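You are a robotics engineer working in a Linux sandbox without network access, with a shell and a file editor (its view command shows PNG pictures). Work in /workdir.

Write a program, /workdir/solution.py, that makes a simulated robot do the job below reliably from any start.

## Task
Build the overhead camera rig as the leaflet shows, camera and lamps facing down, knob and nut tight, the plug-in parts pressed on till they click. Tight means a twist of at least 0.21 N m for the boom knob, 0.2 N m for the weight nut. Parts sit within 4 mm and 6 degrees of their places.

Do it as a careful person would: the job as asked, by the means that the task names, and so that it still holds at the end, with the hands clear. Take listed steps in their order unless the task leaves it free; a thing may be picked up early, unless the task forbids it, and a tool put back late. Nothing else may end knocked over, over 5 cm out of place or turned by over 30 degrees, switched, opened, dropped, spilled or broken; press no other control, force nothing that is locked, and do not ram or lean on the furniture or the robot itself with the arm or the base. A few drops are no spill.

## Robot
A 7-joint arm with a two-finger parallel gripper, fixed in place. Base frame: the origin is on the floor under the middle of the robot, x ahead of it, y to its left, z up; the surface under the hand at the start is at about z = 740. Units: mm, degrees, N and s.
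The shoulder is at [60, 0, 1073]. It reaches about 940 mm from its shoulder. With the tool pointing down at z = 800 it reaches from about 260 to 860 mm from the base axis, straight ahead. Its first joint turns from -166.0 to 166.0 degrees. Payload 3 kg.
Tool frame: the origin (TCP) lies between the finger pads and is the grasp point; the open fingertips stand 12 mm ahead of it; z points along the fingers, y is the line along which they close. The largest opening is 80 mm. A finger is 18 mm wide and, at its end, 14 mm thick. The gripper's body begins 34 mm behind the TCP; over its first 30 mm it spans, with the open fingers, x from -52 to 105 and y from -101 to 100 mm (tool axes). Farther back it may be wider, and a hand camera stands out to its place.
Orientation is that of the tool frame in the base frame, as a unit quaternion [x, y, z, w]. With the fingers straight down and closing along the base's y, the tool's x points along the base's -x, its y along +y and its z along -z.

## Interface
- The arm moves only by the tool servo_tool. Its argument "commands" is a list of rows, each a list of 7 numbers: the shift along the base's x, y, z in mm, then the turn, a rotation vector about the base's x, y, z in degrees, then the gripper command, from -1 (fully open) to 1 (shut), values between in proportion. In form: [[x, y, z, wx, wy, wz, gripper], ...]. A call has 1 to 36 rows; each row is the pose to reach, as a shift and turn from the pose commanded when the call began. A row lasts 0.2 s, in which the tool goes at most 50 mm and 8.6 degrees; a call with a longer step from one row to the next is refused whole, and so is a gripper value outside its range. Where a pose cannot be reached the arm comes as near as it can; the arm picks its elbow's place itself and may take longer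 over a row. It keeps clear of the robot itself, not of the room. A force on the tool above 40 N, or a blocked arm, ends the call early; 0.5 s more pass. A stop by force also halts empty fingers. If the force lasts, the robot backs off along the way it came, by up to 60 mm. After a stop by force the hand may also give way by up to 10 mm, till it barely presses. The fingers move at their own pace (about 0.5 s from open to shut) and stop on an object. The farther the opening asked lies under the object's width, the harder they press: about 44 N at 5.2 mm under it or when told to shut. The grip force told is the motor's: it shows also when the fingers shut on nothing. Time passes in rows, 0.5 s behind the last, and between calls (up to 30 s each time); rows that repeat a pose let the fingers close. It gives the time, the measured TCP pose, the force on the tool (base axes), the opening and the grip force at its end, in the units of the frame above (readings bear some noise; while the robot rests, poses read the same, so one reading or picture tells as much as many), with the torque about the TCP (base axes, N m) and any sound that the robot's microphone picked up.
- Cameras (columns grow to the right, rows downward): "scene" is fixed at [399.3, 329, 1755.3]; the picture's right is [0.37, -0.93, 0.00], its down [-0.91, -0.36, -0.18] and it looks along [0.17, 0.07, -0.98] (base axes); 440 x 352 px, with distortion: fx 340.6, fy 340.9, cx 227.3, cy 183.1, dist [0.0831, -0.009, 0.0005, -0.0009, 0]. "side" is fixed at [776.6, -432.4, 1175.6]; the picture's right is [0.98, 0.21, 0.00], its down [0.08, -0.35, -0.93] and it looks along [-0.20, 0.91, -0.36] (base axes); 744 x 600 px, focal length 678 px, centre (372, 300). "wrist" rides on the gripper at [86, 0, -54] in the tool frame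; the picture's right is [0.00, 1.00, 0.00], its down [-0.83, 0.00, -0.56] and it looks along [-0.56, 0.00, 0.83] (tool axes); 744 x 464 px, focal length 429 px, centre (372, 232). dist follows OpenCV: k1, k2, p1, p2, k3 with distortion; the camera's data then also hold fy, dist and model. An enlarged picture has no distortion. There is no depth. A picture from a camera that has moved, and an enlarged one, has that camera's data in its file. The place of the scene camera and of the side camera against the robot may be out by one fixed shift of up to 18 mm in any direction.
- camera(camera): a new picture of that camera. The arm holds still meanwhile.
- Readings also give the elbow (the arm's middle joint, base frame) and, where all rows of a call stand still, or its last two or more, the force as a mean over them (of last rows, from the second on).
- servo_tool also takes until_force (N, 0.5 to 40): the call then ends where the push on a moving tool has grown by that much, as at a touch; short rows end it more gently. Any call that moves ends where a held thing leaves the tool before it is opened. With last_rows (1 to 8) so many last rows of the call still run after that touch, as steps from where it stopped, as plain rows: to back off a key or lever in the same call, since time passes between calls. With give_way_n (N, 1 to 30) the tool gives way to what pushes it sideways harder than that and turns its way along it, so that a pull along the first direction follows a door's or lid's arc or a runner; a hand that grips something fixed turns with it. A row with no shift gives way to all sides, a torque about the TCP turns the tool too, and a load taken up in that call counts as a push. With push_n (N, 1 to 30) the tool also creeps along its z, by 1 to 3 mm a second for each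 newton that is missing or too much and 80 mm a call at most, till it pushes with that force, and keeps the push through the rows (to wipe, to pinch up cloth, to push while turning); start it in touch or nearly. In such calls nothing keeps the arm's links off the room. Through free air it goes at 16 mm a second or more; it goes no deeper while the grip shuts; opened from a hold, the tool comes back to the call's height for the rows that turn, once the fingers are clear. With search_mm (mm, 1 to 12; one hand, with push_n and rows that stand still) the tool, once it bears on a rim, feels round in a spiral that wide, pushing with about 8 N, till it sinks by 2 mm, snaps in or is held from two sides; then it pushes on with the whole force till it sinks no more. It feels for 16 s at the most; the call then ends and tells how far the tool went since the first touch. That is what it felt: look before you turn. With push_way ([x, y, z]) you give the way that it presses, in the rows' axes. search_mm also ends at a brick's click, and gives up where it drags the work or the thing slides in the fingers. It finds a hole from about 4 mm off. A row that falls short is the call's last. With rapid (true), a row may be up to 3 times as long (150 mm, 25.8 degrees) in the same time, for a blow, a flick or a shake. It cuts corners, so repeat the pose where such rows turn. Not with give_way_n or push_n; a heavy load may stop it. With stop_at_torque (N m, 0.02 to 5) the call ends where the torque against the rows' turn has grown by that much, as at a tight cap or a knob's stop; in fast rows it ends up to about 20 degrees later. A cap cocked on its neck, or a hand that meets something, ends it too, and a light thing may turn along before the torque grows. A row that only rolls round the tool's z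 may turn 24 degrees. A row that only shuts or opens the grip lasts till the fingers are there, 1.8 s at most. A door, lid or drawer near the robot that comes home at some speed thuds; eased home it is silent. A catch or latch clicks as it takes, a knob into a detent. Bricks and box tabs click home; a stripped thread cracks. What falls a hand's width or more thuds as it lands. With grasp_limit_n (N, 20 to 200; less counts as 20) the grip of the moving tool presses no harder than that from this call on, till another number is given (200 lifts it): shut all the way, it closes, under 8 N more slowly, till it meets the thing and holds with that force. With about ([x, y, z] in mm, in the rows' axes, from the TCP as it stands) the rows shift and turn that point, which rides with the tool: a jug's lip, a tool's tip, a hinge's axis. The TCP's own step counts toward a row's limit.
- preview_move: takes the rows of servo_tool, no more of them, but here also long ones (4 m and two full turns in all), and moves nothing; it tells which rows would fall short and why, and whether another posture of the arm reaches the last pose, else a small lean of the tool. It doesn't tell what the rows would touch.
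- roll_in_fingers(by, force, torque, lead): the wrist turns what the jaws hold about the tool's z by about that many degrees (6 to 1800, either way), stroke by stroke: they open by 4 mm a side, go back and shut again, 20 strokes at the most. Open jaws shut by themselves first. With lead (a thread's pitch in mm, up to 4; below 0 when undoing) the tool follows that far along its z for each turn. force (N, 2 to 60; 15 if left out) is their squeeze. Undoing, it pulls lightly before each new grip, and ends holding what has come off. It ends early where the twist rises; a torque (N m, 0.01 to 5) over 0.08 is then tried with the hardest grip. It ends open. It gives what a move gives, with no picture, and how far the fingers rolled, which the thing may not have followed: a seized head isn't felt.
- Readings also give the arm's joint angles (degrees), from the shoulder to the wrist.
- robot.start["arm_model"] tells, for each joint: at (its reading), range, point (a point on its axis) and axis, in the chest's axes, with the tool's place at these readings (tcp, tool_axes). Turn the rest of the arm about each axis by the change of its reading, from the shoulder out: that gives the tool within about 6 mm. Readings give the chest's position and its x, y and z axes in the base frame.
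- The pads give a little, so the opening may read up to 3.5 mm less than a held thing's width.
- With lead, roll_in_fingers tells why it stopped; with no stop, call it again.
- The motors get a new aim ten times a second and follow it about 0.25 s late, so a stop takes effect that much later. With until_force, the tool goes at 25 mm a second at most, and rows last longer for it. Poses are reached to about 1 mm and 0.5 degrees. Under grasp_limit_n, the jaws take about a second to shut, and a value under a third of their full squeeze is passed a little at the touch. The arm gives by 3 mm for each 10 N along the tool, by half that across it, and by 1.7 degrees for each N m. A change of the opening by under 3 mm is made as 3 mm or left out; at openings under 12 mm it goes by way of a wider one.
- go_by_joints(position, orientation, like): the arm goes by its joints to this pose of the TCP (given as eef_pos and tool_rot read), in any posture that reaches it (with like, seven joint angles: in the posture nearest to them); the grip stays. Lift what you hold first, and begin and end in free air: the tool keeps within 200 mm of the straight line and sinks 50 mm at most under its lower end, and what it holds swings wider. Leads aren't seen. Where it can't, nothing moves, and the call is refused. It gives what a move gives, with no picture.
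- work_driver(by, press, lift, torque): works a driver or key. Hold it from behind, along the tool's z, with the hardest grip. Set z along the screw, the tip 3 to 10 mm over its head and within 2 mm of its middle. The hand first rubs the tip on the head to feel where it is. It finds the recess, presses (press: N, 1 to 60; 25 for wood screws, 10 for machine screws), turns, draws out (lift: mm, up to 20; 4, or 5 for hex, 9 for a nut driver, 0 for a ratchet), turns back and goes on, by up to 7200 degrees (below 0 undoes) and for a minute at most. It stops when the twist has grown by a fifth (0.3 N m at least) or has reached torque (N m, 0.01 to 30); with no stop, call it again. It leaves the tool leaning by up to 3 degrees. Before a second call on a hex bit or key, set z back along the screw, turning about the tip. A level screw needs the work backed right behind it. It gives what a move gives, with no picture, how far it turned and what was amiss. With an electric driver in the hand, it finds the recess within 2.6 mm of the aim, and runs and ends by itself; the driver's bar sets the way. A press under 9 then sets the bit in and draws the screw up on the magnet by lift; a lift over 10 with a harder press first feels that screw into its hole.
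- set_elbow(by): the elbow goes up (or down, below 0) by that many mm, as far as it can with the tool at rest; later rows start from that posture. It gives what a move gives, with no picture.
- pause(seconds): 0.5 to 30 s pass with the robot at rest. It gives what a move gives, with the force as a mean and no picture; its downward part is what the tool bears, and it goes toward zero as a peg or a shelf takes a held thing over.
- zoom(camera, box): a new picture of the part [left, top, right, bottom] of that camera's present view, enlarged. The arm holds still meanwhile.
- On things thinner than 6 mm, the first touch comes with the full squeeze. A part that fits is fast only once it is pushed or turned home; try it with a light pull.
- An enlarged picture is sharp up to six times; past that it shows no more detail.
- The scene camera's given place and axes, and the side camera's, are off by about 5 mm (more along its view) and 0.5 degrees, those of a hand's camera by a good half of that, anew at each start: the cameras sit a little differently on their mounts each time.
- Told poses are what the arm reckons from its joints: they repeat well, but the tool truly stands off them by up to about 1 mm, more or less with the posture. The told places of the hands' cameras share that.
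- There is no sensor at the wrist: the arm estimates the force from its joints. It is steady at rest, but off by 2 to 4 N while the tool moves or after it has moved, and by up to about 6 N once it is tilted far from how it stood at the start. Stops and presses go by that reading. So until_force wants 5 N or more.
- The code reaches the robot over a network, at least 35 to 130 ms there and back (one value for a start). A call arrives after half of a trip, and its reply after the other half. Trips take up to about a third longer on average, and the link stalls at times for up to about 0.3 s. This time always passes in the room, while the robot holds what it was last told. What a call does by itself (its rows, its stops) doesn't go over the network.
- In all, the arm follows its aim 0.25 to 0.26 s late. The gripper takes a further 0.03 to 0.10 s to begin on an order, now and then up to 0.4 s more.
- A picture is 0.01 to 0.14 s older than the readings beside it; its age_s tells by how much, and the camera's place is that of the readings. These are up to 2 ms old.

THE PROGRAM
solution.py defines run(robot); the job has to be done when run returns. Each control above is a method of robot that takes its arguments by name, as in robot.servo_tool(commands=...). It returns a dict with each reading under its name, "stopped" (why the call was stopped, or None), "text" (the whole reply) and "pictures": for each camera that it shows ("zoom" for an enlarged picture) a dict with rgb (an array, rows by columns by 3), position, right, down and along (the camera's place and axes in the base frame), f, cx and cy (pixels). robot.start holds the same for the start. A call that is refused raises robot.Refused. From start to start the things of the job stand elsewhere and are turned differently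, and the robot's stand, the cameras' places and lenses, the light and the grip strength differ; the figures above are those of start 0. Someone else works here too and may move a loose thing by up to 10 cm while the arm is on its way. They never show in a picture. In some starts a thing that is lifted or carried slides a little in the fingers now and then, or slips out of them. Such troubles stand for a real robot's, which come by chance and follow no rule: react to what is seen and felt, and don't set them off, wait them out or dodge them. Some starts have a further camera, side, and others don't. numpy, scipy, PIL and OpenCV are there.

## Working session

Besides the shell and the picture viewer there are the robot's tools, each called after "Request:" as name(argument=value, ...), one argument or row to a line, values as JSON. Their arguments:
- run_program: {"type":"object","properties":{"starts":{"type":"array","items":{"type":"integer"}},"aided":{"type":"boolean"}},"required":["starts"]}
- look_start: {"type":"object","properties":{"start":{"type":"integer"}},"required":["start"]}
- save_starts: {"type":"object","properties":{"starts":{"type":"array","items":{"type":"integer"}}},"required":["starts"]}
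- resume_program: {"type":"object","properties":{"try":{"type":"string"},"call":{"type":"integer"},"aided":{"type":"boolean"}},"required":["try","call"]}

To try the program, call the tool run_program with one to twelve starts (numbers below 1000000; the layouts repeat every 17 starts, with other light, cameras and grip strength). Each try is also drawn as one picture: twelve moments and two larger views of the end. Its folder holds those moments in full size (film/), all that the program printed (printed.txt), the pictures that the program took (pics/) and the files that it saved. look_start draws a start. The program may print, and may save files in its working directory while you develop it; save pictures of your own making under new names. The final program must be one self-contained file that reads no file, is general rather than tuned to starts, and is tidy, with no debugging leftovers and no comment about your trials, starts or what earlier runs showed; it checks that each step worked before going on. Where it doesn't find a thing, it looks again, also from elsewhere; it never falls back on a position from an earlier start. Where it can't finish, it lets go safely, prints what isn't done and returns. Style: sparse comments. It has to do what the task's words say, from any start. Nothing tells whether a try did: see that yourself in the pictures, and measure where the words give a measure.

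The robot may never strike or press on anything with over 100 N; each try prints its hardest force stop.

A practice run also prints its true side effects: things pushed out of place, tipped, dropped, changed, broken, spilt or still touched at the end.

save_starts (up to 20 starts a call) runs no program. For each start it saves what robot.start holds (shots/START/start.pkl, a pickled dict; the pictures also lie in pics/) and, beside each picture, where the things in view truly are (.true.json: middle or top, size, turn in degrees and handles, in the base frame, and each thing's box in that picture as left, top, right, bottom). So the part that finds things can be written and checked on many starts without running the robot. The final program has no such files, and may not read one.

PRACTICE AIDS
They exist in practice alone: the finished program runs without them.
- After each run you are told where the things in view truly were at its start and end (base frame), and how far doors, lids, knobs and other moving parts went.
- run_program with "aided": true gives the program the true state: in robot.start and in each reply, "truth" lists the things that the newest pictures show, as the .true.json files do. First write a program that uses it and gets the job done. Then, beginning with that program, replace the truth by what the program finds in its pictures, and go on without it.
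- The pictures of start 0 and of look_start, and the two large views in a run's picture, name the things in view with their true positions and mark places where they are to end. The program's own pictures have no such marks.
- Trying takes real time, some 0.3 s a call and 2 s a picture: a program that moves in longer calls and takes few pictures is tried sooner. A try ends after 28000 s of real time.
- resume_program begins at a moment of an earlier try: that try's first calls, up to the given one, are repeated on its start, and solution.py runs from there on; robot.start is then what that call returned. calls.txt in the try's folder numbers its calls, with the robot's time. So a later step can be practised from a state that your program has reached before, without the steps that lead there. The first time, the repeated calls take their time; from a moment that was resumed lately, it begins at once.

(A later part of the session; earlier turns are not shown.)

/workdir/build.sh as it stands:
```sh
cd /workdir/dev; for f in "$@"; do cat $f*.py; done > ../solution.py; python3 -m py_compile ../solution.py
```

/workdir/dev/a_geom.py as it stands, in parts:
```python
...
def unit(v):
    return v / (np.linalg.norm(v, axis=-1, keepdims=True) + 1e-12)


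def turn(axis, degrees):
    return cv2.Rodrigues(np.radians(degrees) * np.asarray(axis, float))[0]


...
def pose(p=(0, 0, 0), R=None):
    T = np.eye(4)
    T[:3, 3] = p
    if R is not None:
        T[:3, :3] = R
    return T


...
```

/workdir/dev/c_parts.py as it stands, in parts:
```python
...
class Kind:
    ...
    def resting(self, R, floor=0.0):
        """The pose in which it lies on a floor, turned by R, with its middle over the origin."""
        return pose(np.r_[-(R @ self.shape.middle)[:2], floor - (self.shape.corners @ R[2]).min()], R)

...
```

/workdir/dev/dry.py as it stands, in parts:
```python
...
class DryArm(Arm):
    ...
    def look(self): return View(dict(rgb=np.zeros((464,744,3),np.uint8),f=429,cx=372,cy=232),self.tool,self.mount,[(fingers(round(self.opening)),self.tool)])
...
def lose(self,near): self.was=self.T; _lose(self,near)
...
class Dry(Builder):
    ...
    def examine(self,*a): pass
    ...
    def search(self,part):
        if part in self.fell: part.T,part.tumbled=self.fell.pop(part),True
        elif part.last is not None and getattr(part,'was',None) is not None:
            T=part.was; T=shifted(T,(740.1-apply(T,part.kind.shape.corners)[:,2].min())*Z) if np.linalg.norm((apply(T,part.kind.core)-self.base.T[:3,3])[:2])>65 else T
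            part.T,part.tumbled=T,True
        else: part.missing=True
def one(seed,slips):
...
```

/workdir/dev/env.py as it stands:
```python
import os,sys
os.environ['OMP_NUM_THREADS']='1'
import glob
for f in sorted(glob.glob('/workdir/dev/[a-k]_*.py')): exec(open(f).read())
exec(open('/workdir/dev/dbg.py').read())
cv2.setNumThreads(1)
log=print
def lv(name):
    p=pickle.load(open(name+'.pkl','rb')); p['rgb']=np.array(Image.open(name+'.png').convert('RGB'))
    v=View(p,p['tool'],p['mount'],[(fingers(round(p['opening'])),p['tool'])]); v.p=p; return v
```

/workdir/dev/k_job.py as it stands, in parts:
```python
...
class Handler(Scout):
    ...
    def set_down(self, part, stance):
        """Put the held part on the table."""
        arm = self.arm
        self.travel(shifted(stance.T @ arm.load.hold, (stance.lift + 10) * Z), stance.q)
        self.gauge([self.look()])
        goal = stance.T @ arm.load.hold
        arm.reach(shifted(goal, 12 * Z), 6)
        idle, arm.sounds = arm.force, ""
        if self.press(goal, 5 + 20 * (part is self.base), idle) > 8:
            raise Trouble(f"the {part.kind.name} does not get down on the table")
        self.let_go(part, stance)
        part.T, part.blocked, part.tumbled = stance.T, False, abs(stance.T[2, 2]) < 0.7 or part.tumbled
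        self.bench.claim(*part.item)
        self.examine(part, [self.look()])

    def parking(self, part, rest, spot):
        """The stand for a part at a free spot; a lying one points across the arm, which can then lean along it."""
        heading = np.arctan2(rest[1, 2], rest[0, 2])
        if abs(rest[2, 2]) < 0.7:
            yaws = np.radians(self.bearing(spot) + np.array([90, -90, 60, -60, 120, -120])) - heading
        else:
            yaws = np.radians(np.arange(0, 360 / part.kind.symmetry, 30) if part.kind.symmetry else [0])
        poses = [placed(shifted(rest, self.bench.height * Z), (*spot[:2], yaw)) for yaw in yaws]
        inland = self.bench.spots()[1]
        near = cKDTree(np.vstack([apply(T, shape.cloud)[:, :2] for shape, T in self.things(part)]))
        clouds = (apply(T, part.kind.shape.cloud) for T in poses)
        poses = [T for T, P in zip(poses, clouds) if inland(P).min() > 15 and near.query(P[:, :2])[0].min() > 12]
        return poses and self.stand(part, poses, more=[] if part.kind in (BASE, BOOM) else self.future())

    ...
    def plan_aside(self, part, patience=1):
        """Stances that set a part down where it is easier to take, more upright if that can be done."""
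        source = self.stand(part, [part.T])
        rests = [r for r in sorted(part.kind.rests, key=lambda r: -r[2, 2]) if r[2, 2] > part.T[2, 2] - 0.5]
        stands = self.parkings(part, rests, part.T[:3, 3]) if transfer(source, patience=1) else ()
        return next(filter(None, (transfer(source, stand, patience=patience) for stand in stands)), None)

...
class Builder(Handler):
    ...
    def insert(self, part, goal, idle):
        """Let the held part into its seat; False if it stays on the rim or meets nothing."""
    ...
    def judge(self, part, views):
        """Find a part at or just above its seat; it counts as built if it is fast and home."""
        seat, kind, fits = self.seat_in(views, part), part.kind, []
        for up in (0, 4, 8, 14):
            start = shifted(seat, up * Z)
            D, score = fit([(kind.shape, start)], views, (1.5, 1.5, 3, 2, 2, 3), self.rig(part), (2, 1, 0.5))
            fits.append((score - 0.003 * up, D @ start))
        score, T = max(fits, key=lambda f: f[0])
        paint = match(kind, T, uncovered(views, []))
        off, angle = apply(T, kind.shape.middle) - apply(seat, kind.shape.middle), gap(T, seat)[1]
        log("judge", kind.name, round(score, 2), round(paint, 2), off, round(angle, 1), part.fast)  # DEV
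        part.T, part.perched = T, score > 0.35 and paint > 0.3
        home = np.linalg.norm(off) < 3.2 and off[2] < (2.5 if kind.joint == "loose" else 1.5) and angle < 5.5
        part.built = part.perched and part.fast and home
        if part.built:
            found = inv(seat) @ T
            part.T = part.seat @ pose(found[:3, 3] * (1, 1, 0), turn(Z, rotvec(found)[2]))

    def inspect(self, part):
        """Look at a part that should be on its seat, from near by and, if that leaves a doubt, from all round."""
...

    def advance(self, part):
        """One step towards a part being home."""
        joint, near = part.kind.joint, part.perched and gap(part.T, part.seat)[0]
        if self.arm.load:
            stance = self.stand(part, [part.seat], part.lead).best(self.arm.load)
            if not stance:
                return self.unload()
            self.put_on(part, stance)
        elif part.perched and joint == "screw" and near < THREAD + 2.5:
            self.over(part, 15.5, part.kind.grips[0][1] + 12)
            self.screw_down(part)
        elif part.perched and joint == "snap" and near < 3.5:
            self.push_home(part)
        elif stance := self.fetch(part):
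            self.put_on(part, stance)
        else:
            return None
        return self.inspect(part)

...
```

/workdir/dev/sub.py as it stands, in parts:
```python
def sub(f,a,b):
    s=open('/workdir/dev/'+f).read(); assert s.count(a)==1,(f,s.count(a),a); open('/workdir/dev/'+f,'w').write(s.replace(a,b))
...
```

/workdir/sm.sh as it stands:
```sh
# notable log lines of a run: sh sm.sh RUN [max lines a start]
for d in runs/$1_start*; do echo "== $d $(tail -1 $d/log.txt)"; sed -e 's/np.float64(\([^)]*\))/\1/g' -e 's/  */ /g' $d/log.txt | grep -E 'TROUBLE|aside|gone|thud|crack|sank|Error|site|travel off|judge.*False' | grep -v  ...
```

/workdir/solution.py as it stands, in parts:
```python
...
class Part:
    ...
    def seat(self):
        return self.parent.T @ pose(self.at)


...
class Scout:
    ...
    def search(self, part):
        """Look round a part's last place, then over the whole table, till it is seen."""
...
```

```bash
cd /workdir && sh build.sh a_ b_ c_ d_k e_ f_ g_ h_ i_ j_ k_ z_ && cat dev/show.py | head -8 && (nohup python3 dev/dry.py 14 25 0.15 > /tmp/d1.txt 2>&1 &) ; (nohup python3 dev/dry.py 26 37 0.15 > /tmp/d2.txt 2>&1 &) ; cat dev/j_eyes.py
```

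```text
exec(open('/workdir/dev/env.py').read())
KINDS={k.name:k for k in kinds().values()}
def rv(s,n):
    d=sorted(glob.glob(f'/workdir/runs/*_start{s}'))[-1] if '/' not in str(s) else s
    p=pickle.load(open(f'{d}/v{n:03d}.pkl','rb')); p['rgb']=np.array(Image.open(f'{d}/v{n:03d}.jpg').convert('RGB'))
    v=View(p,p['tool'],p['mount'],[(fingers(round(p['opening'])),p['tool'])]); v.p=p; v.dir=d
    v.parts=parts_list()
    for x,(T,b) in zip(v.parts,p['parts']): x.T,x.built=T,b


TABLE = 740.0
# The share of a model's edges that the pictures must bear out.
AGREE = 0.42
# Turn from the middle, distance and outward lean of the hand for looking over the table.
NEAR_ROW, FAR_ROW = [(-18, 400, -12), (18, 400, -12)], [(20, 520, 5), (0, 520, 5), (-20, 520, 5)]
FURTHER_ROWS = [[(-42, 500, 0), (-40, 380, -20), (0, 370, -28)], [(40, 380, -20), (42, 500, 0), (8, 620, -15)]]


class Scout:
    """Moves the arm about and keeps track of where things are."""

    def __init__(self, robot):
        self.arm, self.parts = Arm(robot), parts_list()
        self.chain, self.base, self.charted, self.trail = self.arm.chain, self.parts[0], False, []
        scene = camera_of(robot.start["pictures"]["scene"])
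        self.bench = Bench(TABLE, scene[:3, 3] + scene[:3, 2] * (TABLE - scene[2, 3]) / scene[2, 2])

    def things(self, *without):
        return [part.item for part in self.parts if part.T is not None and part not in without]

    def rig(self, *without):
        return [part.item for part in self.parts if part.built and part not in without]

    def bearing(self, point):
        return np.degrees(np.arctan2(*(point - self.chain.shoulder)[1::-1]))

    def room(self):
        headroom = [] if self.charted else [[0, 0, 1, -self.bench.height - 125]]
        return self.bench.room(self.things(), headroom)

    def look(self):
        view = self.arm.look()
        if self.arm.load:
            view.blinds.append((self.arm.load.kind.shape, view.tool @ inv(self.arm.load.hold)))
        return view

    def travel(self, tool, like=None):
        """Go through free air to a pose, or close to it."""
        arm = self.arm
        goal, strain = self.chain.posture(tool, like, 5)
        way = strain < 20 and find_way(self.chain, self.room(), [arm.q, goal], arm.opening, arm.load, self.trail)
        if not way:
            raise NoWay("there is no free way for the arm")
        self.trail = [arm.q, *(q for q, _ in way)]
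        for q, speed in way:
            for share in np.arange(np.abs(q - arm.q)[:3].max() // 45 + 1, 0, -1):
                step = arm.q + (q - arm.q) / share
                arm.swing(step, speed)
                if np.abs(arm.q - step).max() > 10:
                    arm.repose(step)
        if max(gap(arm.tool, tool)) > 1.5:
            log("travel off", np.round(gap(arm.tool, tool), 1), arm.q, goal)  # DEV
            arm.line(tool)

    def look_from(self, tools, like=None):
        """Views from those of the poses that the arm gets to."""
        views = []
        for tool in tools:
            try:
                self.travel(tool, like)
            except NoWay:
                continue
            views.append(self.look())
        return views

    def overlook(self, stations, middle):
        tools = []
        if not self.arm.load:
            self.arm.open(0)
        for swing, far, outward in stations:
            R = turn(Z, self.bearing(middle) + swing)
            height = 410 + (self.arm.load.kind.shape.radius if self.arm.load else 0)
            spot = np.r_[self.chain.shoulder[:2], self.bench.height + height] + far * R[:, 0]
            tools.append(pose(spot, R @ turn(Y, -outward) @ DOWN))
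        return self.look_from(tools)

    def circle(self, point, angles, distances=(230, 290, 360)):
        """Views of a point from several sides, each given by a turn and an outward lean of the hand."""
        room, tools = self.room(), []
        for swing, outward in angles:
            for share, far in itertools.product((1, 0.6), distances):
                R = turn(Z, self.bearing(point) + swing * share) @ turn(Y, -outward) @ DOWN
                tool = pose(point - R @ apply(self.arm.mount, far * Z), R)
                q, strain = self.chain.posture(tool)
                if strain < 8 and room.spare_for(*self.chain.forward(q), self.arm.opening, self.arm.load) > 12:
                    tools.append(tool)
                    break
        return self.look_from(tools)

    def identify(self, kind, views, tumbled=False):
        """Give the parts of a kind whose places are unknown the best sightings in the views."""
        wanted = [part for part in self.parts if part.kind is kind and part.T is None]
        others, rests, found = self.things() + self.bench.boards, kind.rests if tumbled else kind.rests[:1], []
        for k, rest in enumerate(rests if wanted else ()):
            rest = shifted(rest, self.bench.height * Z)
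            seen = sight(kind, [rest], views, others, self.bench.centre, len(wanted) + 2)
            if tumbled and self.base.T is not None:
                raised = sight(kind, [shifted(rest, 20 * Z)], views, [i for i in others if i[0] is not BASE.shape],
                               self.bench.centre, 3, "black")
                seen += [(m, T) for m, T in raised if gap(T @ pose(kind.shape.middle), self.base.T)[0] < 75]
            found += [(mark - 0.03 * (k > 0), T) for mark, T in seen]
        log("identify", kind.name, sorted((round(m, 2) for m, T in found), reverse=True)[:5])  # DEV
        for mark, T in sorted(found, key=lambda f: -f[0]):
            inner = kind.shape.middle + 0.6 * (kind.shape.cloud - kind.shape.middle)
            taken = any(shape.depth(apply(inv(U) @ T, inner)).max() > 0 for shape, U in self.things())
            if wanted and mark > 0.38 and not taken:
                part = wanted.pop(0)
                part.T, part.tumbled, part.missing = T, tumbled, False
                self.bench.claim(kind.shape, T)

    def survey(self):
        """Find the leaflet and the parts, and learn how the camera sits on the hand."""
        arm, bench, views, leaflet = self.arm, self.bench, [], None
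        arm.line(shifted(arm.tool, max(bench.height + 410 - arm.tool[2, 3], 0) * Z), 40)
        for stations in (NEAR_ROW + FAR_ROW, *FURTHER_ROWS):
            views += self.overlook(stations, bench.centre)
            if not bench.boards and (leaflet := find_leaflet(views[2:], bench.height)):
                bench.add_leaflet(*leaflet)
            self.identify(BASE, views)
            if leaflet and self.base.T is not None:
                break
        else:
            raise Trouble("the leaflet or the base is not to be seen")
        close = self.circle(apply(self.base.T, 20 * Z), [(-75, -10), (0, -30), (0, 8), (75, -10)])
        self.calibrate(views, close, 2.0)
        for kind in (BOOM, THICK, CAMERA, KNOB, BATTERY, WINDSHIELD, WEIGHT, LAMP, NUT, MICROPHONE, THIN):
            self.identify(kind, views)
        bench.chart(views, self.things())
        for part in self.parts:
            if part.T is None and not part.missing:
                self.search(part)
        self.charted = True
        rise = self.touch_table() - bench.height
        bench.height += rise
        for part in self.parts:
            part.T = None if part.T is None else shifted(part.T, rise * Z)
        self.calibrate(views, close, 0.3)

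    def calibrate(self, views, close, doubt):
        for _ in range(2):
            self.base.T = polish(BASE, self.base.T, close or views, [], (3, 1.5, 0.7), range(0, 90, 10))[1]
            self.arm.mount = calibrated(self.arm.mount, self.base.T, views + close, self.bench.height, doubt)
            for view in views + close:
                view.remount(self.arm.mount)

    def touch_table(self):
        """The table's height as the fingertips feel it."""
        arm = self.arm
        for spot in parking_spots(self.bench, self.chain.shoulder, self.things(), CAMERA, self.base.T[:3, 3]):
            tool = pose(spot + 12 * Z, turn(Z, self.bearing(spot)) @ DOWN)
            q = self.chain.posture(tool)[0]
            if q is not None and self.room().spare_for(shifted(tool, 8 * Z), self.chain.forward(q)[1], 0) > 5:
                self.travel(shifted(tool, 25 * Z))
                arm.line(shifted(tool, 7 * Z), 5)
                arm.line(shifted(tool, -8 * Z), 0.6, until_force=6)
                height, touched = arm.tool[2, 3] - 12, arm.stopped
                log("table", height, arm.force, touched)  # DEV
                arm.line(shifted(tool, 40 * Z))
                if touched and abs(height - self.bench.height) < 5:
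                    return height
        return self.bench.height

    def search(self, part):
        """Look round a part's last place, then over the whole table, till it is seen."""
        views = []
        for stations in (None, NEAR_ROW + FAR_ROW, *FURTHER_ROWS):
            if stations:
                views += self.overlook(stations, self.bench.centre)
            elif part.last is not None:
                spot = np.r_[part.last[:2], self.bench.height]
                views += self.circle(spot, [(-60, -5), (0, -25), (60, -5)], (330, 400, 470))
            if views:
                if self.base.built and self.track(views, 16) < AGREE and stations:
                    self.find_rig(views)
                self.refresh(views)
                for kind in dict.fromkeys(p.kind for p in self.parts if p.T is None):
                    self.identify(kind, views, tumbled=True)
            if part.T is not None:
                return
        for other in self.parts:
            other.missing = other.T is None

    def find_rig(self, views):
        """Find the base anew, and with it all that is built on it."""
        base = self.base
        others = [p.item for p in self.parts if p.T is not None and not p.built] + self.bench.boards
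        found = sight(BASE, [shifted(BASE.rests[0], self.bench.height * Z)], views, others, self.bench.centre)
        mark, T = max(found, key=lambda f: f[0], default=(0, None))
        if mark > 0.3:
            self.shift_rig(nearest_alike(BASE, T, base.T) @ inv(base.T))
            self.bench.claim(*base.item)
        self.track(views, 40)

    def confirm_rig(self, views):
        if self.track(views) < AGREE + 0.1 and self.track(views, 16) < AGREE:
            self.find_rig(self.overlook(NEAR_ROW + FAR_ROW, self.bench.centre))
            raise Trouble("the rig is not where it was")

    def shift_rig(self, D):
        for part in self.parts:
            if part.built or part.perched:
                part.T = D @ part.T

    def refresh(self, views, *without):
        """Forget the places of loose parts that should show in the views and don't."""
        for part in self.parts:
            if part.T is not None and not (part.built or part.perched) and part not in without:
                others, kind = self.things(part), part.kind
                shown = [v for v in views if v.sees(apply(part.T, kind.shape.corners), others).mean() > 0.85]
                if shown:
                    edge, T = polish(kind, part.T, shown, others, (2, 1))
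                    paint = match(kind, T, uncovered(shown, others))
                    if edge * np.sqrt(paint) < 0.27:
                        log("gone", kind.name, edge, paint)  # DEV
                        part.lose(part.T[:3, 3])

    def track(self, views, doubt=0):
        """Fit the rig, which may have turned by some degrees, to the views; gives the share of edges that agree."""
        fits = []
        for angle in range(-doubt, doubt + 1, 8) if self.rig() else ():
            start = nudged(np.eye(4), np.r_[0, 0, 0, 0, 0, angle], self.base.T[:3, 3])
            sigmas = (6, 3, 1.5, 0.8) if doubt else (2.5, 1.2, 0.6)
            D, score = fit([(s, start @ T) for s, T in self.rig()], views, (3, 3, 0.5, 0.05, 0.05, 2), (), sigmas)
            fits.append((score - abs(angle) / 1000, D @ start))
        score, D = max(fits, key=lambda f: f[0], default=(0, None))
        log("track", round(score, 2), D is None or np.round(gap(D @ self.base.T, self.base.T), 1))  # DEV
        if score > AGREE:
            self.shift_rig(D)
        return score

    def examine(self, part, views):
        """Fit a loose part to close views; if it may have tumbled, try its other ways of resting too."""
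        kind, others = part.kind, self.things(part)
        if part.perched:
            D, edge = fit([part.item], views, (2, 2, 2, 3, 3, 4), others, (2, 1, 0.5))
            fits = [(edge, D @ part.T)]
        else:
            turns = (0, -10, 10, 180) if abs(part.T[2, 2]) < 0.7 else (0, -10, 10) if kind.symmetry else (0,)
            fits = [polish(kind, part.T, views, others, (3, 1.5, 0.7, 0.4), turns)]
        for rest in kind.rests if part.tumbled and not part.perched else ():
            T = shifted(rest, (*apply(part.T, kind.shape.middle)[:2], apply(part.T, kind.shape.corners)[:, 2].min()))
            fits.append(polish(kind, T, views, others, (3, 1.5, 0.7, 0.4), swings(kind, T)))
        proofs = [evidence(kind, T, views, others) * (1 if k else 1.1) for k, (_, T) in enumerate(fits)]
        edge, T = fits[np.argmax(proofs)]
        paint = match(kind, T, uncovered(views, others))
        log("examine", kind.name, round(edge, 2), round(paint, 2), np.round(proofs), np.round(gap(T, part.T), 1))  # DEV
        if edge < 0.3 or paint < 0.3:
            part.lose(part.T[:3, 3])
            raise Trouble(f"the {kind.name} is not where it was")
        part.T = nearest_alike(kind, T, part.T)

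    def gauge(self, views):
        """Measure how the held part sits in the fingers."""
        load = self.arm.load
        views = [view.at(np.eye(4)) for view in views]
        for view in views:
            del view.blinds[1:]
        shape, about = load.kind.shape, (np.zeros(3), 250)
        T = np.diag([1, min((self.arm.opening + 1) / shape.size[1], 1) if load.kind.soft else 1, 1, 1]) @ inv(load.hold)
        D, firm = fit([(shape, T)], views, (0.8, 0.4, 0.3, 0.3, 0.8, 0.6), (), (1, 0.5, 0.3), within=about)
        down = unit(-self.arm.tool[2, :3] * (1, 0, 1))
        best, axes = (firm + 0.06, D), np.c_[np.cross(Y, down), Y, down]
        for slide, swing in ((0, 0), (4, 0), (8, 0), (14, 0), (2, -9), (2, 9)):
            start = nudged(np.eye(4), np.r_[slide * down, 0, swing, 0], np.zeros(3))
            slack = (0.5, 0.3, 2, 0.5, 1, 1) if load.kind.soft else (3, 0.5, 3, 0.5, 6, 1)
            D, score = fit([(shape, start @ T)], views, slack, (), (2, 1, 0.5, 0.3), axes, about)
            best = max(best, (score, D @ start), key=lambda b: b[0])
        log("gauge", round(firm, 2), round(best[0], 2), best[1][:3, 3], rotvec(best[1]))  # DEV
        if best[0] > AGREE + 0.08:
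            load.hold = load.hold @ inv(best[1])

    def lookouts(self, view, tool, q, point, target):
        """Two poses near the given one, turned the same, from which a target's edges near a point show well."""
        side, room, options = unit(tool[:3, 1] * (1, 1, 0)), self.room(), []
        for ahead, aside, up in itertools.product((-35, 0, 35), (-50, -25, 0, 25, 50), (8, 35)):
            T = shifted(tool, ahead * np.cross(side, Z) + aside * side + up * Z)
            there, strain = self.chain.posture(T, q, 5)
            if strain < 12 and room.spare_for(*self.chain.forward(there), self.arm.opening, self.arm.load) > 3:
                moved = view.at(T)
                P = moved.edges(*target.item, self.rig(target))[0]
                shown = np.exp(-np.sum((P - point) ** 2, axis=1) / 35 ** 2).sum()
                options.append((shown / np.linalg.norm(moved.eye - point), unit(moved.eye - point), T))
        if not options:
            return [tool]
        first = max(options, key=lambda o: o[0])
        second = max(options, key=lambda o: o[0] * min(np.linalg.norm(o[1] - first[1]), 0.45))
        return sorted((first[2], second[2]), key=lambda T: gap(T, self.arm.tool)[0])
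```

```bash
cd /workdir && cat dev/f_arm.py dev/e_room.py dev/c_parts.py dev/z_dev.py
```

```text
class Trouble(Exception):
    """A step did not go as planned."""


class NoWay(Trouble):
    """A move was not begun."""


@dataclasses.dataclass
class Load:
    """A held part; hold is the tool's pose in the part's frame."""

    kind: Kind
    hold: np.ndarray
    width: float


def camera_of(picture):
    axes = np.c_[picture["right"], picture["down"], picture["along"]]
    return pose(picture["position"], Rotation.from_matrix(axes).as_matrix())


class Arm:
    """The robot's controls, in absolute poses."""

    def __init__(self, robot):
        self.robot, self.chain, self.load, self.sounds = robot, Chain(robot.start), None, ""
        self.note(robot.start)
        self.grip = float(np.clip(1 - self.opening / 40, -1, 1))
        self.mount = self.told_mount = inv(self.tool) @ camera_of(robot.start["pictures"]["wrist"])

    def note(self, reply):
        self.tool = pose(reply["eef_pos"], Rotation.from_quat(reply["tool_rot"]).as_matrix())
        self.q, self.opening, self.squeeze = np.array(reply["joint angles"]), reply["opening"], reply["finger_force"]
        self.force, self.stopped = np.array(reply.get("mean force", reply["contact_force"])), reply.get("stopped")
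        self.sounds += str(reply.get("heard", ""))

    def call(self, control, **arguments):
        try:
            self.note(getattr(self.robot, control)(**arguments))
        except self.robot.Refused as refusal:
            raise Trouble(f"{control} was refused: {refusal}") from None
        if self.load and (self.opening < self.load.width - 9 or self.squeeze < 1):
            name, self.load = self.load.kind.name, None
            raise Trouble(f"the {name} slipped out of the fingers")

    def shift(self, by=(0, 0, 0), rows=3, **options):
        self.call("servo_tool", commands=[[*map(float, by), 0, 0, 0, self.grip]] * rows, **options)

    def follow(self, poses, **options):
        """Go through the poses, one a row; only a call with options may be stopped."""
        while poses:
            turned = np.array([gap(self.tool, T)[1] for T in poses[:34]] + [180])
            count = max(1, np.argmax(turned > 150))
            now, poses = poses[:count], poses[count:]
            rows = [[*(T[:3, 3] - self.tool[:3, 3]), *rotvec(T @ inv(self.tool)), self.grip] for T in now]
            self.call("servo_tool", commands=np.array(rows + rows[-1:] * 2).tolist(), **options)
            if self.stopped and options:
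                return
            if self.stopped:
                raise Trouble(f"the arm was stopped: {self.stopped}")

    def line(self, T, step=20.0, **options):
        far, angle = gap(self.tool, T)
        n = int(max(far / step, angle / min(6, step))) + 1
        self.follow([between(self.tool, T, (k + 1) / n) for k in range(n)], **options)

    def reach(self, T, step=20.0):
        """A straight move that ends right on the pose."""
        for _ in range(3):
            self.line(T, step)
            far, angle = gap(self.tool, T)
            if far < 0.25 and angle < 0.3:
                return
        if far > 1.5 or angle > 1.5:
            raise Trouble("the arm does not reach its aim")

    def swing(self, q, speed):
        """Go to a posture along a straight line in the joints, starting and ending gently."""
        for n in itertools.count(2):
            shares = np.arange(n + 1) / n
            shares = 0.4 * shares + 0.3 * (1 - np.cos(np.pi * shares))
            poses = [self.chain.forward(self.q + s * (q - self.q))[0] for s in shares]
            if np.all(np.array([gap(*pair) for pair in zip(poses, poses[1:])]) / speed < (42, 7.5)):
                return self.follow(poses[1:])

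    def repose(self, q):
        """Bring the elbow to a posture, the tool staying where it is."""
        quaternion = Rotation.from_matrix(self.tool[:3, :3]).as_quat()
        self.call("go_by_joints", position=self.tool[:3, 3].tolist(), orientation=quaternion.tolist(), like=q.tolist())

    def open(self, opening):
        self.load, self.grip = None, float(np.clip(1 - opening / 40, -1, 1))
        if abs(self.opening - opening) > 1 or self.grip == 1:
            self.shift()

    def roll(self, by, lead, torque):
        self.call("roll_in_fingers", by=by, force=30, torque=torque, lead=lead)
        self.grip = float(np.clip(1 - self.opening / 40, -1, 1))

    def look(self):
        picture = self.robot.camera(camera="wrist")["pictures"]["wrist"]
        tool = camera_of(picture) @ inv(self.told_mount)
        return View(picture, tool, self.mount, [(fingers(round(self.opening)), tool)])


EYE = np.array([86.0, 0, -54])
BODY = [
    [(-22, 22), (-102, 102), (-60, -34)], [(-31, 31), (-102, 102), (-100, -60)],
    [(-52, -30), (-17, 17), (-93, -51)], [(70, 105), (-14, 14), (-77, -38)], [(30, 75), (-6, 6), (-100, -62)],
    [(-45, 45), (-100, 100), (-135, -100)], [(-45, 45), (-45, 45), (-160, -135)]]


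class Hull:
    """Boxes (spans along x, y, z) that move together, each with the distance it has to keep."""

    def __init__(self, boxes, margins):
        self.lo, self.hi = np.array(boxes, np.float32).transpose(2, 0, 1)[..., None]
        self.margins = np.broadcast_to(np.float32(margins), len(boxes))
        self.corners = np.array([corner for box in boxes for corner in itertools.product(*box)], float)

    def spare(self, P, extra=0):
        """The least room beyond the margins, up to 15 mm, from points in the hull's own frame."""
        P = np.ascontiguousarray(P.T, np.float32)
        near = np.all((P > self.lo.min(axis=0) - 25) & (P < self.hi.max(axis=0) + 25), axis=0)
        out = np.maximum(np.maximum(self.lo - P[:, near], P[:, near] - self.hi), 0)
        room = (np.sqrt(np.sum(out * out, axis=1)) - self.margins[:, None]).min(axis=0)
        return float((room - np.broadcast_to(extra, len(near))[near]).min(initial=15))

    def above(self, plane):
        """The least room beyond the margins from planes in the hull's own frame."""
        return (plane[..., :3] @ self.corners.T + plane[..., 3:] - np.repeat(self.margins, 8)).min(axis=-1)


def finger_boxes(opening, grow=0):
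    return [[(-9.5 - grow, 9.5 + grow), sorted((s * opening / 2, s * (opening / 2 + thick + grow))), z]
            for s in (-1, 1) for thick, z in ((14, (-9, 12 + grow)), (26, (-34, -9)))]


@functools.cache
def hand(opening):
    return Hull(finger_boxes(opening) + BODY, [1.4] * 4 + [4, 4, 5, 6, 6, 8, 8])


@functools.cache
def fingers(opening):
    return Shape(*(Block(*box) for box in finger_boxes(opening, 1.2)), step=30)


@functools.cache
def hull_of(shape):
    return Hull([list(zip(s.lo, s.hi)) for s in shape.solids], 2.0)


class Room:
    """What the arm has to keep clear of: points with an extra margin each, and planes."""

    def __init__(self, things, fixtures, planes):
        clouds = [np.c_[apply(T, shape.cloud), np.zeros(len(shape.cloud))] for shape, T in things]
        points = np.vstack([*clouds, *fixtures, [0, 0, 0, 0]])
        self.tree, self.extra, self.planes = cKDTree(points[:, :3]), points[:, 3], np.array(planes)
        self.points = np.float32([*points.T[:3], np.ones(len(points))])

    def spare(self, hull, T):
        return min(hull.spare((np.float32(inv(T)[:3]) @ self.points).T, self.extra), hull.above(self.planes @ T).min())

    def spare_round(self, balls):
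        far = np.minimum(self.tree.query(balls[:, :3], distance_upper_bound=140)[0],
                         (balls[:, :3] @ self.planes[:, :3].T + self.planes[:, 3]).min(axis=1))
        return (far - balls[:, 3]).min() - 10

    def spare_for(self, tool, balls, opening, load=None):
        """The room left round the arm, the hand and what it holds."""
        room = min(self.spare_round(balls), self.spare(hand(round(opening)), tool))
        return min(room, self.spare(hull_of(load.kind.shape), tool @ inv(load.hold))) if load else room


def boom_shape():
    solids = [
        Rod(30, (0, 13.6), "grey", at=(-70, 0)),
        Rod(7.8, (13.6, 55), at=(-70, 0)),
        Block((-59, -16), 19.8, (0, 13.6), "grey"),
        Block(32, 32, (0, 19.6), "grey", Block(13.5, 13.5, (-0.01, 19.61))),
        Block((16, 101), 19.8, (0, 13.6), "grey"),
        Rod(5.5, (13.6, 24.2), at=(62, 0)),
        Block((101, 169), 51.4, (0, 3.8), "grey", Rod(35, (-0.01, 3.81), at=(135, 0))),
        Block((101, 169), 51.4, (3.8, 13.5), "grey", Block((104.2, 165.8), 45.4, (3.79, 13.51))),
    ]
    for side in (-1, 1):
        at = (135, 62 * side)
        solids.append(Rod(42.7, (0, 11.5), "grey", Rod(33.2, (-0.01, 11.51), at=at), at=at))
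        solids.append(Block((127, 143), sorted((25.7 * side, 42 * side)), (0, 11), "grey"))
    return Shape(*solids, step=2.5)


def blind(diameter, depth):
    return Rod(diameter, (-0.01, depth), rims=(0,))


class Kind:
    """A sort of part.

    symmetry: equal turns about z (0: round). tilts: the turns (axis, degrees) in which it can rest.
    grips: the closing axis, the faces' places on it (or the width), and their spans along the other two axes.
    skirt: the height that the fingers must keep above at its seat.
    """

    def __init__(self, name, shape, symmetry, paint, tilts, grips, skirt=2.0, joint="loose", soft=False):
        self.name, self.shape, self.symmetry, self.paint = name, shape, symmetry, paint
        self.grips, self.skirt, self.joint, self.soft = grips, skirt, joint, soft
        self.rests = [self.resting(turn(*tilt)) for tilt in tilts]
        self.core = shape.skin[shape.paints == paint, :3].mean(axis=0)

    def resting(self, R, floor=0.0):
        """The pose in which it lies on a floor, turned by R, with its middle over the origin."""
        return pose(np.r_[-(R @ self.shape.middle)[:2], floor - (self.shape.corners @ R[2]).min()], R)

    def alike(self, step=15):
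        return [pose(R=turn(Z, a)) for a in np.arange(0, 360, 360 / self.symmetry if self.symmetry else step)]


UP, SIDE, FLANK, OVER = (Z, 0), (Y, 90), (X, 90), (X, 180)
AXIS = (0, 0)

BASE = Kind("base", Shape(
    Rod(130, (0, 15.7), "black"), Rod((130, 122.2), (15.7, 20), "black", rims=(1,)),
    Block(18, 18, (20, 40.6), "steel"), step=2.5),
    4, "black", [UP], [(1, 18, (-8, 8), (22, 40))])
THICK = Kind("thick pole", Shape(
    Block(27, 27, (0, 85), "blue", Block(18.6, 18.6, (-0.01, 23))), Block(15.2, 15.2, (85, 104), "steel")),
    4, "blue", [SIDE, UP], [(1, 27, (-12, 12), (25, 84))], joint="snap")
THIN = Kind("thin pole", Shape(
    Block(23, 23, (0, 79.7), "steel", Block(15.8, 15.8, (-0.01, 21))), Block(13, 13, (79.7, 98.3), "steel"),
    Rod(8, (98.3, 111.8), "steel")),
    4, "steel", [UP, SIDE], [(1, 23, (-10, 10), (25, 79))], joint="snap")
BOOM = Kind("boom", boom_shape(), 1, "grey", [UP], [
    (1, 32, (-15, 15), (1, 19)), (1, 20, (27, 90), (1, 13)), (1, 20, (-46, -27), (1, 13)),
    (0, (113.5, 156.5), (60, 64), (1, 11)), (0, (113.5, 156.5), (-64, -60), (1, 11))])
KNOB = Kind("boom knob", Shape(Rod(33, (0, 17), "orange", blind(9, 14)), step=1.5),
            0, "orange", [UP, OVER, SIDE], [(1, 33, AXIS, (1, 17)), (2, 18, (-10, 10), (-10, 10))], 3, "screw")
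WEIGHT = Kind("counterweight", Shape(
    Rod(39.8, (0, 8.8), "steel", Rod(9.3, (-0.01, 8.81))),
    Rod((39.8, 38.4), (8.8, 10), "steel", Rod((9.3, 11.4), (8.79, 10.01), rims=(1,)), rims=(1,)), step=1.5),
    0, "steel", [UP, SIDE], [(1, 40, AXIS, (0, 10)), (2, 10, (-14, 14), (-14, 14))], 1.5)
NUT = Kind("weight nut", Shape(Rod(27, (0, 15.9), "brass", blind(9, 13)), step=1.5),
           0, "brass", [UP, OVER, SIDE], [(1, 27, AXIS, (1, 16)), (2, 17, (-8, 8), (-8, 8))], 3, "screw")
CAMERA = Kind("camera", Shape(
    Rod(31, (0, 13), "black"), Block(58, 41.2, (13, 37.3), "black"),
    Block(41.9, 29.6, (37.3, 42), "black", Block(36.7, 24.6, (38, 42.01)))),
    2, "black", [UP, OVER, FLANK, SIDE], [(1, 43, (-24, 24), (14, 37)), (0, 59, (-17, 17), (14, 37))], 24.5)
BATTERY = Kind("battery", Shape(
    Block(36, 24, (0, 17.6), "green"), Block(33.4, 21.4, (17.6, 19), "green"), step=1.5),
    2, "green", [UP, OVER, FLANK, SIDE], [(1, 24, (-17, 17), (1, 17)), (0, 36, (-11, 11), (1, 17))], 7, "snap")
LAMP = Kind("lamp", Shape(
    Rod(31.6, (0, 13.7), "white"), Rod(40.2, (13.7, 27.7), "white"),
    Rod((40.2, 36.2), (27.7, 30), "white", rims=(1,)), Rod(12, (30, 30.2), rims=(1,)), step=1.5),
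    0, "white", [UP, OVER, SIDE], [(1, 40, AXIS, (14, 28)), (2, 30, (-10, 10), (-10, 10))], 16)
MICROPHONE = Kind("microphone", Shape(
    Rod(19.7, (0, 30), "black", blind(6.5, 12)), Rod(14, (30, 45.5), "steel"),
    Rod((14, 10), (45.5, 47.6), "steel", rims=(1,)), step=1.5),
    0, "black", [SIDE, UP], [(1, 20, AXIS, (1, 29)), (2, 48, (-4, 4), (-4, 4))], joint="snap")
WINDSHIELD = Kind("windshield", Shape(
    Rod(28, (0, 17.5), "red", blind(15, 17)), Rod((28, 25.2), (17.5, 24.4), "red", rims=()),
    Rod((25.2, 13.2), (24.4, 30), "red", rims=()), step=1.5),
    0, "red", [UP, SIDE], [(1, 28, AXIS, (1, 19))], joint="snap", soft=True)


import pickle, time, traceback
from PIL import Image
np.set_printoptions(precision=1, suppress=True, linewidth=200)
LOG = open("log.txt", "w")
DEV = dict(n=0, t=0, job=None, truth={})
def log(*a): print(f"{DEV['t']:.0f}|{DEV['n']}", *a, file=LOG, flush=True)
_note, _look, _init, _run = Arm.note, Scout.look, Scout.__init__, run
def note(self, reply):
    _note(self, reply); DEV["t"] = reply["time"]; DEV["tail"] = reply.get("fingers rolled"); DEV["text"] = " ".join(str(reply.get("text", ""))[:330].split())
    if reply.get("heard") or self.stopped and "push" not in self.stopped and "force" not in self.stopped: log("  reply", str(self.stopped)[:90], reply.get("heard"))
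def look(self):
    v = _look(self); DEV["n"] += 1; name = f"v{DEV['n']:03d}"
    Image.fromarray(v.rgb).save(name + ".jpg", quality=97)
    L = self.arm.load
    pickle.dump(dict(f=v.f, cx=v.centre[0] + .5, cy=v.centre[1] + .5, tool=v.tool, mount=v.mount, opening=self.arm.opening, q=self.arm.q,
        load=L and (L.kind.name, L.hold), parts=[(p.T, p.built) for p in self.parts], table=self.bench.height, flags=[(p.perched, p.fast, p.tumbled) for p in self.parts]), open(name + ".pkl", "wb"))
    return v
def init(self, robot): _init(self, robot); DEV["job"] = self
Arm.note, Scout.look, Scout.__init__ = note, look, init
def run(robot):
    try: _run(robot)
    except Exception: log(traceback.format_exc()); print("CRASH", traceback.format_exc()[-300:])
    pickle.dump({k: v for k, v in vars(DEV["job"].bench).items() if k != "boards"}, open("bench.pkl", "wb"))
    log("END cpu", round(time.process_time()))
```

```bash
cd /workdir && python3 - <<'E'
import sys; sys.path.insert(0,'dev')
from sub import sub
f='dev/k_job.py'
sub(f,'''        part.T, part.perched = T, score > 0.35 and paint > 0.3
''','''        part.T, part.perched = T, score > 0.35 and paint > 0.3 and off[2] > -4
''')
sub(f,'''    def advance(self, part):
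''','''    def search(self, part):
        """A part that is nowhere on the table may have dropped onto its seat."""
        super().search(part)
        if part.missing and part.parent and part.parent.built:
            part.T = part.seat
            self.inspect(part)
            part.missing = part.T is None

    def advance(self, part):
''')
E
cat dev/sub.py; cat /tmp/d1.txt /tmp/d2.txt; sh build.sh a_ b_ c_ d_k e_ f_ g_ h_ i_ j_ k_ z_; tail -3 solution.py
```

```text
def sub(f,a,b):
    s=open('/workdir/dev/'+f).read(); assert s.count(a)==1,(f,s.count(a),a); open('/workdir/dev/'+f,'w').write(s.replace(a,b))
def cut(f,a,b,new):
    s=open('/workdir/dev/'+f).read(); i=s.index(a); j=s.index(b,i+1) if b else len(s); open('/workdir/dev/'+f,'w').write(s[:i]+new+s[j:])
    except Exception: log(traceback.format_exc()); print("CRASH", traceback.format_exc()[-300:])
    pickle.dump({k: v for k, v in vars(DEV["job"].bench).items() if k != "boards"}, open("bench.pkl", "wb"))
    log("END cpu", round(time.process_time()))Traceback (most recent call last):
  File "<stdin>", line 4, in <module>
  File "/workdir/dev/sub.py", line 2, in sub
    s=open('/workdir/dev/'+f).read(); assert s.count(a)==1,(f,s.count(a),a); open('/workdir/dev/'+f,'w').write(s.replace(a,b))
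      ~~~~^^^^^^^^^^^^^^^^^^^
FileNotFoundError: [Errno 2] No such file or directory: '/workdir/dev/dev/k_job.py'
```

```bash
cd /workdir && python3 - <<'E'
import sys; sys.path.insert(0,'dev')
from sub import sub
f='k_job.py'
sub(f,'''        part.T, part.perched = T, score > 0.35 and paint > 0.3
''','''        part.T, part.perched = T, score > 0.35 and paint > 0.3 and off[2] > -4
''')
sub(f,'''    def advance(self, part):
''','''    def search(self, part):
        """A part that is nowhere on the table may have dropped onto its seat."""
        super().search(part)
        if part.missing and part.parent and part.parent.built:
            part.T = part.seat
            self.inspect(part)
            part.missing = part.T is None

    def advance(self, part):
''')
E
sh build.sh a_ b_ c_ d_k e_ f_ g_ h_ i_ j_ k_ z_; sleep 420; cat /tmp/d1.txt /tmp/d2.txt
```

```text
14 111s slip6 aside6 shove2 trouble0 noway0 ok
15 28s slip0 aside0 shove0 trouble0 noway0 ok
16 45s slip3 aside21 shove0 trouble1 noway1 FAIL the boom knob does not get to its place
17 31s slip1 aside0 shove0 trouble0 noway0 ok
18 41s slip2 aside4 shove1 trouble0 noway0 ok
19 45s slip3 aside2 shove1 trouble0 noway0 ok
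20 28s slip0 aside0 shove0 trouble0 noway0 ok
21 59s slip1 aside1 shove0 trouble0 noway0 ok
22 52s slip0 aside2 shove0 trouble0 noway0 ok
26 48s slip2 aside3 shove1 trouble0 noway0 ok
27 36s slip3 aside2 shove0 trouble0 noway0 ok
28 32s slip1 aside1 shove0 trouble0 noway0 ok
29 55s slip1 aside2 shove0 trouble0 noway0 ok
```

```bash
cd /workdir; cat /tmp/d1.txt /tmp/d2.txt | cut -c1-150; cut -c1-130 /tmp/dry16.txt | grep -v "^grip" | head -24; pgrep -af dry.py
```

```text
14 111s slip6 aside6 shove2 trouble0 noway0 ok
15 28s slip0 aside0 shove0 trouble0 noway0 ok
16 45s slip3 aside21 shove0 trouble1 noway1 FAIL the boom knob does not get to its place
17 31s slip1 aside0 shove0 trouble0 noway0 ok
18 41s slip2 aside4 shove1 trouble0 noway0 ok
19 45s slip3 aside2 shove1 trouble0 noway0 ok
20 28s slip0 aside0 shove0 trouble0 noway0 ok
21 59s slip1 aside1 shove0 trouble0 noway0 ok
22 52s slip0 aside2 shove0 trouble0 noway0 ok
23 52s slip3 aside5 shove1 trouble0 noway0 ok
24 129s slip6 aside14 shove2 trouble2 noway0 FAIL the boom knob does not get to its place
25 31s slip0 aside0 shove0 trouble0 noway0 ok
26 48s slip2 aside3 shove1 trouble0 noway0 ok
27 36s slip3 aside2 shove0 trouble0 noway0 ok
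28 32s slip1 aside1 shove0 trouble0 noway0 ok
29 55s slip1 aside2 shove0 trouble0 noway0 ok
30 341s slip7 aside14 shove2 trouble11 noway0 FAIL the hand can't get at the lamp
31 85s slip5 aside22 shove3 trouble0 noway0 FAIL the lamp does not get to its place
32 69s slip9 aside4 shove3 trouble0 noway0 ok
33 34s slip0 aside0 shove0 trouble0 noway0 ok
34 35s slip0 aside2 shove0 trouble0 noway0 ok
35 28s slip0 aside1 shove0 trouble0 noway0 ok
36 167s slip5 aside7 shove3 trouble3 noway0 ok
37 33s slip2 aside1 shove0 trouble0 noway0 ok
site 6.1 [ 638. -125.  740.] [-1.  0.  0.] 0.0 []
fetch thick pole [(np.float64(5.5), 45), (np.float64(3.0), 45)] [-4.  0. 58.]
fetch thin pole [(np.float64(0.0), 0), (np.float64(0.0), 0)] [ 0.  0. 83.]
TROUBLE DRY slip thin pole up1 at [-178. -248.   56.] [785. 174. 843.] 0 40
fetch thin pole [(np.float64(0.0), 0), (np.float64(0.0), 0)] [ 0.  0. 83.]
fetch boom [(np.float64(2.3), 15), (np.float64(0.6), 15)] [ 0.  0. 16.]
fetch boom knob [(np.float64(0.0), 0), (np.float64(0.0), 0)] [ 0.  0. 20.]
TROUBLE DRY slip boom knob up1 at [206.  95.   9.] [ 443. -349.  780.] 0 40
aside boom knob [ 424. -424.  740.] 1 [2.4, 2.2]
TROUBLE DRY slip boom knob up-1 at [161. -55.   9.] [ 432. -221.  777.] 0 40
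aside boom knob [ 444. -424.  757.] -1 [5.8, 4.6]
TROUBLE there is no free way for the arm [ 432. -221.  817.] 45 40
aside boom knob [ 444. -424.  757.] -1 [4.9, 3.1]
aside boom knob [ 444. -424.  757.] -1 [1.7, 1.7]
aside boom knob [ 444. -424.  757.] -1 [0.2, 0.2]
aside boom knob [ 444. -424.  757.] -1 [0.2, 0.2]
aside boom knob [ 444. -424.  757.] -1 [0.2, 0.2]
aside boom knob [ 444. -424.  757.] -1 [1.7, 1.7]
aside boom knob [ 444. -424.  757.] -1 [0.2, 0.2]
aside boom knob [ 444. -424.  757.] -1 [0.2, 0.3]
aside boom knob [ 444. -424.  757.] -1 [2.6, 2.6]
aside boom knob [ 444. -424.  757.] -1 [0.2, 0.2]
aside boom knob [ 444. -424.  757.] -1 [1.7, 1.7]
aside boom knob [ 444. -424.  757.] -1 [1.7, 1.7]
```

```bash
cd /workdir && ls runs | tail -32 | tr '\n' ' '; echo; grep -H "slipped" runs/*/log.txt | sed 's/runs\///; s/\/log.txt//' | cut -c1-110 | tail -40
```

```text
018_start36 018_start37 018_start38 018_start39 019_start54 019_start56 020_start51 020_start53 020_start54 020_start56 020_start57 020_start61 021_start56 022_start56 023_start68 023_start69 023_start70 023_start71 023_start72 023_start74 023_start75 023_start77 023_start78 023_start79 024_start100 024_start85 024_start87 024_start89 024_start90 024_start91 024_start98 024_start99 
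020_start53:114|12 TROUBLE the battery slipped out of the fingers | time: 113.6 eef_pos: [734.3, -217.3, 827.9
020_start61:171|18 TROUBLE the microphone slipped out of the fingers | time: 171.3 eef_pos: [772.9, -442.4, 82
023_start70:995|101 TROUBLE the weight nut slipped out of the fingers [ 547. -131. 1049.] 0.0 22.0
023_start71:121|13 TROUBLE the thick pole slipped out of the fingers [ 744. -159.  897.] 0.0 22.7
023_start79:685|69 TROUBLE the counterweight slipped out of the fingers [599. -36. 996.] 0.0 30.2
023_start79:732|76 TROUBLE the counterweight slipped out of the fingers [ 611.  -32. 1145.] 0.0 30.9
023_start79:856|93 TROUBLE the counterweight slipped out of the fingers [ 510. -330. 1028.] 0.0 32.7
024_start85:373|47 TROUBLE the counterweight slipped out of the fingers [688. 242. 937.] 0.0 28.8
024_start89:531|71 TROUBLE the windshield slipped out of the fingers [ 739.  -93. 1036.] 22.8 0.0
024_start99:553|68 TROUBLE the windshield slipped out of the fingers [ 466. -311.  957.] 22.8 0.1
```

```bash
cd /workdir && python3 - <<'E'
import sys; sys.path.insert(0,'dev')
from sub import sub
sub('c_parts.py','''    def alike(self, step=15):
''','''    def teeters(self, rest):
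        """Poses from which it settles into a way of resting when it is let go."""
        axes = [axis for axis in (X, Y)[not self.symmetry:] if abs(axis @ rest[:3, 2]) < 0.5]
        return [self.resting(turn(axis, angle) @ rest[:3, :3]) for axis in axes for angle in (15, -15)]

    def alike(self, step=15):
''')
f='k_job.py'
sub(f,'''        rests = [r for r in sorted(part.kind.rests, key=lambda r: -r[2, 2]) if r[2, 2] > part.T[2, 2] - 0.5]
''','''        rests = []
        for rest in sorted(part.kind.rests, key=lambda r: -r[2, 2]):
            gain = rest[2, 2] - part.T[2, 2]
            rests += [rest] * int(gain > -0.5) + part.kind.teeters(rest) * int(gain > 0.5 and part.tumbled)
''')
sub(f,'''        if abs(rest[2, 2]) < 0.7:
            yaws''','''        if abs(rest[2, 2]) < 0.99:
            yaws''')
sub(f,'''        self.examine(part, [self.look()])

    def parking''','''        if np.abs(part.T[2, :3]).max() < 0.99:
            part.lose(part.T[:3, 3])
        else:
            self.examine(part, [self.look()])

    def parking''')
sub('dry.py','''            T=part.was; T=''','''            T=part.was
            if np.abs(T[2,:3]).max()<.99: k=np.abs(T[2,:3]).argmax(); v=T[:3,k]*np.sign(T[2,k]); T=pose(T[:3,3],turn(unit(np.cross(v,Z)),15)@T[:3,:3])
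            T=''')
E
cat dev/env.py; sh build.sh a_ b_ c_ d_k e_ f_ g_ h_ i_ j_ k_ z_; (timeout 500 python3 dev/dry.py 16 16 0.15; timeout 300 python3 dev/dry.py 24 24 0.15) > /tmp/d1.txt 2>&1 & (timeout 500 python3 dev/dry.py 31 31 0.15) > /tmp/d2.txt 2>&1; wait; cat /tmp/d1.txt /tmp/d2.txt | cut -c1-300;  cut -c1-100 /tmp/dry16.txt | grep -v "^grip" | sed -n 8,18p
```

```text
import os,sys
os.environ['OMP_NUM_THREADS']='1'
import glob
for f in sorted(glob.glob('/workdir/dev/[a-k]_*.py')): exec(open(f).read())
exec(open('/workdir/dev/dbg.py').read())
cv2.setNumThreads(1)
log=print
def lv(name):
    p=pickle.load(open(name+'.pkl','rb')); p['rgb']=np.array(Image.open(name+'.png').convert('RGB'))
    v=View(p,p['tool'],p['mount'],[(fingers(round(p['opening'])),p['tool'])]); v.p=p; return v
16 46s slip3 aside4 shove0 trouble1 noway1 ok
24 105s slip6 aside4 shove3 trouble1 noway0 ok
31 55s slip4 aside4 shove1 trouble0 noway0 ok
TROUBLE DRY slip boom knob up1 at [206.  95.   9.] [ 443. -349.  780.] 0 40
aside boom knob [ 424. -424.  740.] 1 [2.4, 2.2]
TROUBLE DRY slip boom knob up-1 at [161. -55.   9.] [ 432. -221.  777.] 0 40
aside boom knob [ 436. -426.  760.] 0 [5.8, 3.7]
TROUBLE there is no free way for the arm [ 432. -221.  817.] 45 40
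aside boom knob [ 436. -426.  760.] 0 [5.8, 3.7]
aside boom knob [ 443. -426.  744.] 1 [7.2, 1.2]
fetch boom knob [(np.float64(0.0), 0), (np.float64(0.0), 0)] [ 0.  0. 20.]
fetch counterweight [(np.float64(3.7), 15), (np.float64(1.1), 15)] [ 2.  0. 16.]
fetch counterweight [(np.float64(2.0), 0), (np.float64(0.8), 0)] [ 0.  0. 13.]
fetch counterweight [(np.float64(2.0), 0), (np.float64(0.8), 0)] [ 0.  0. 13.]
```

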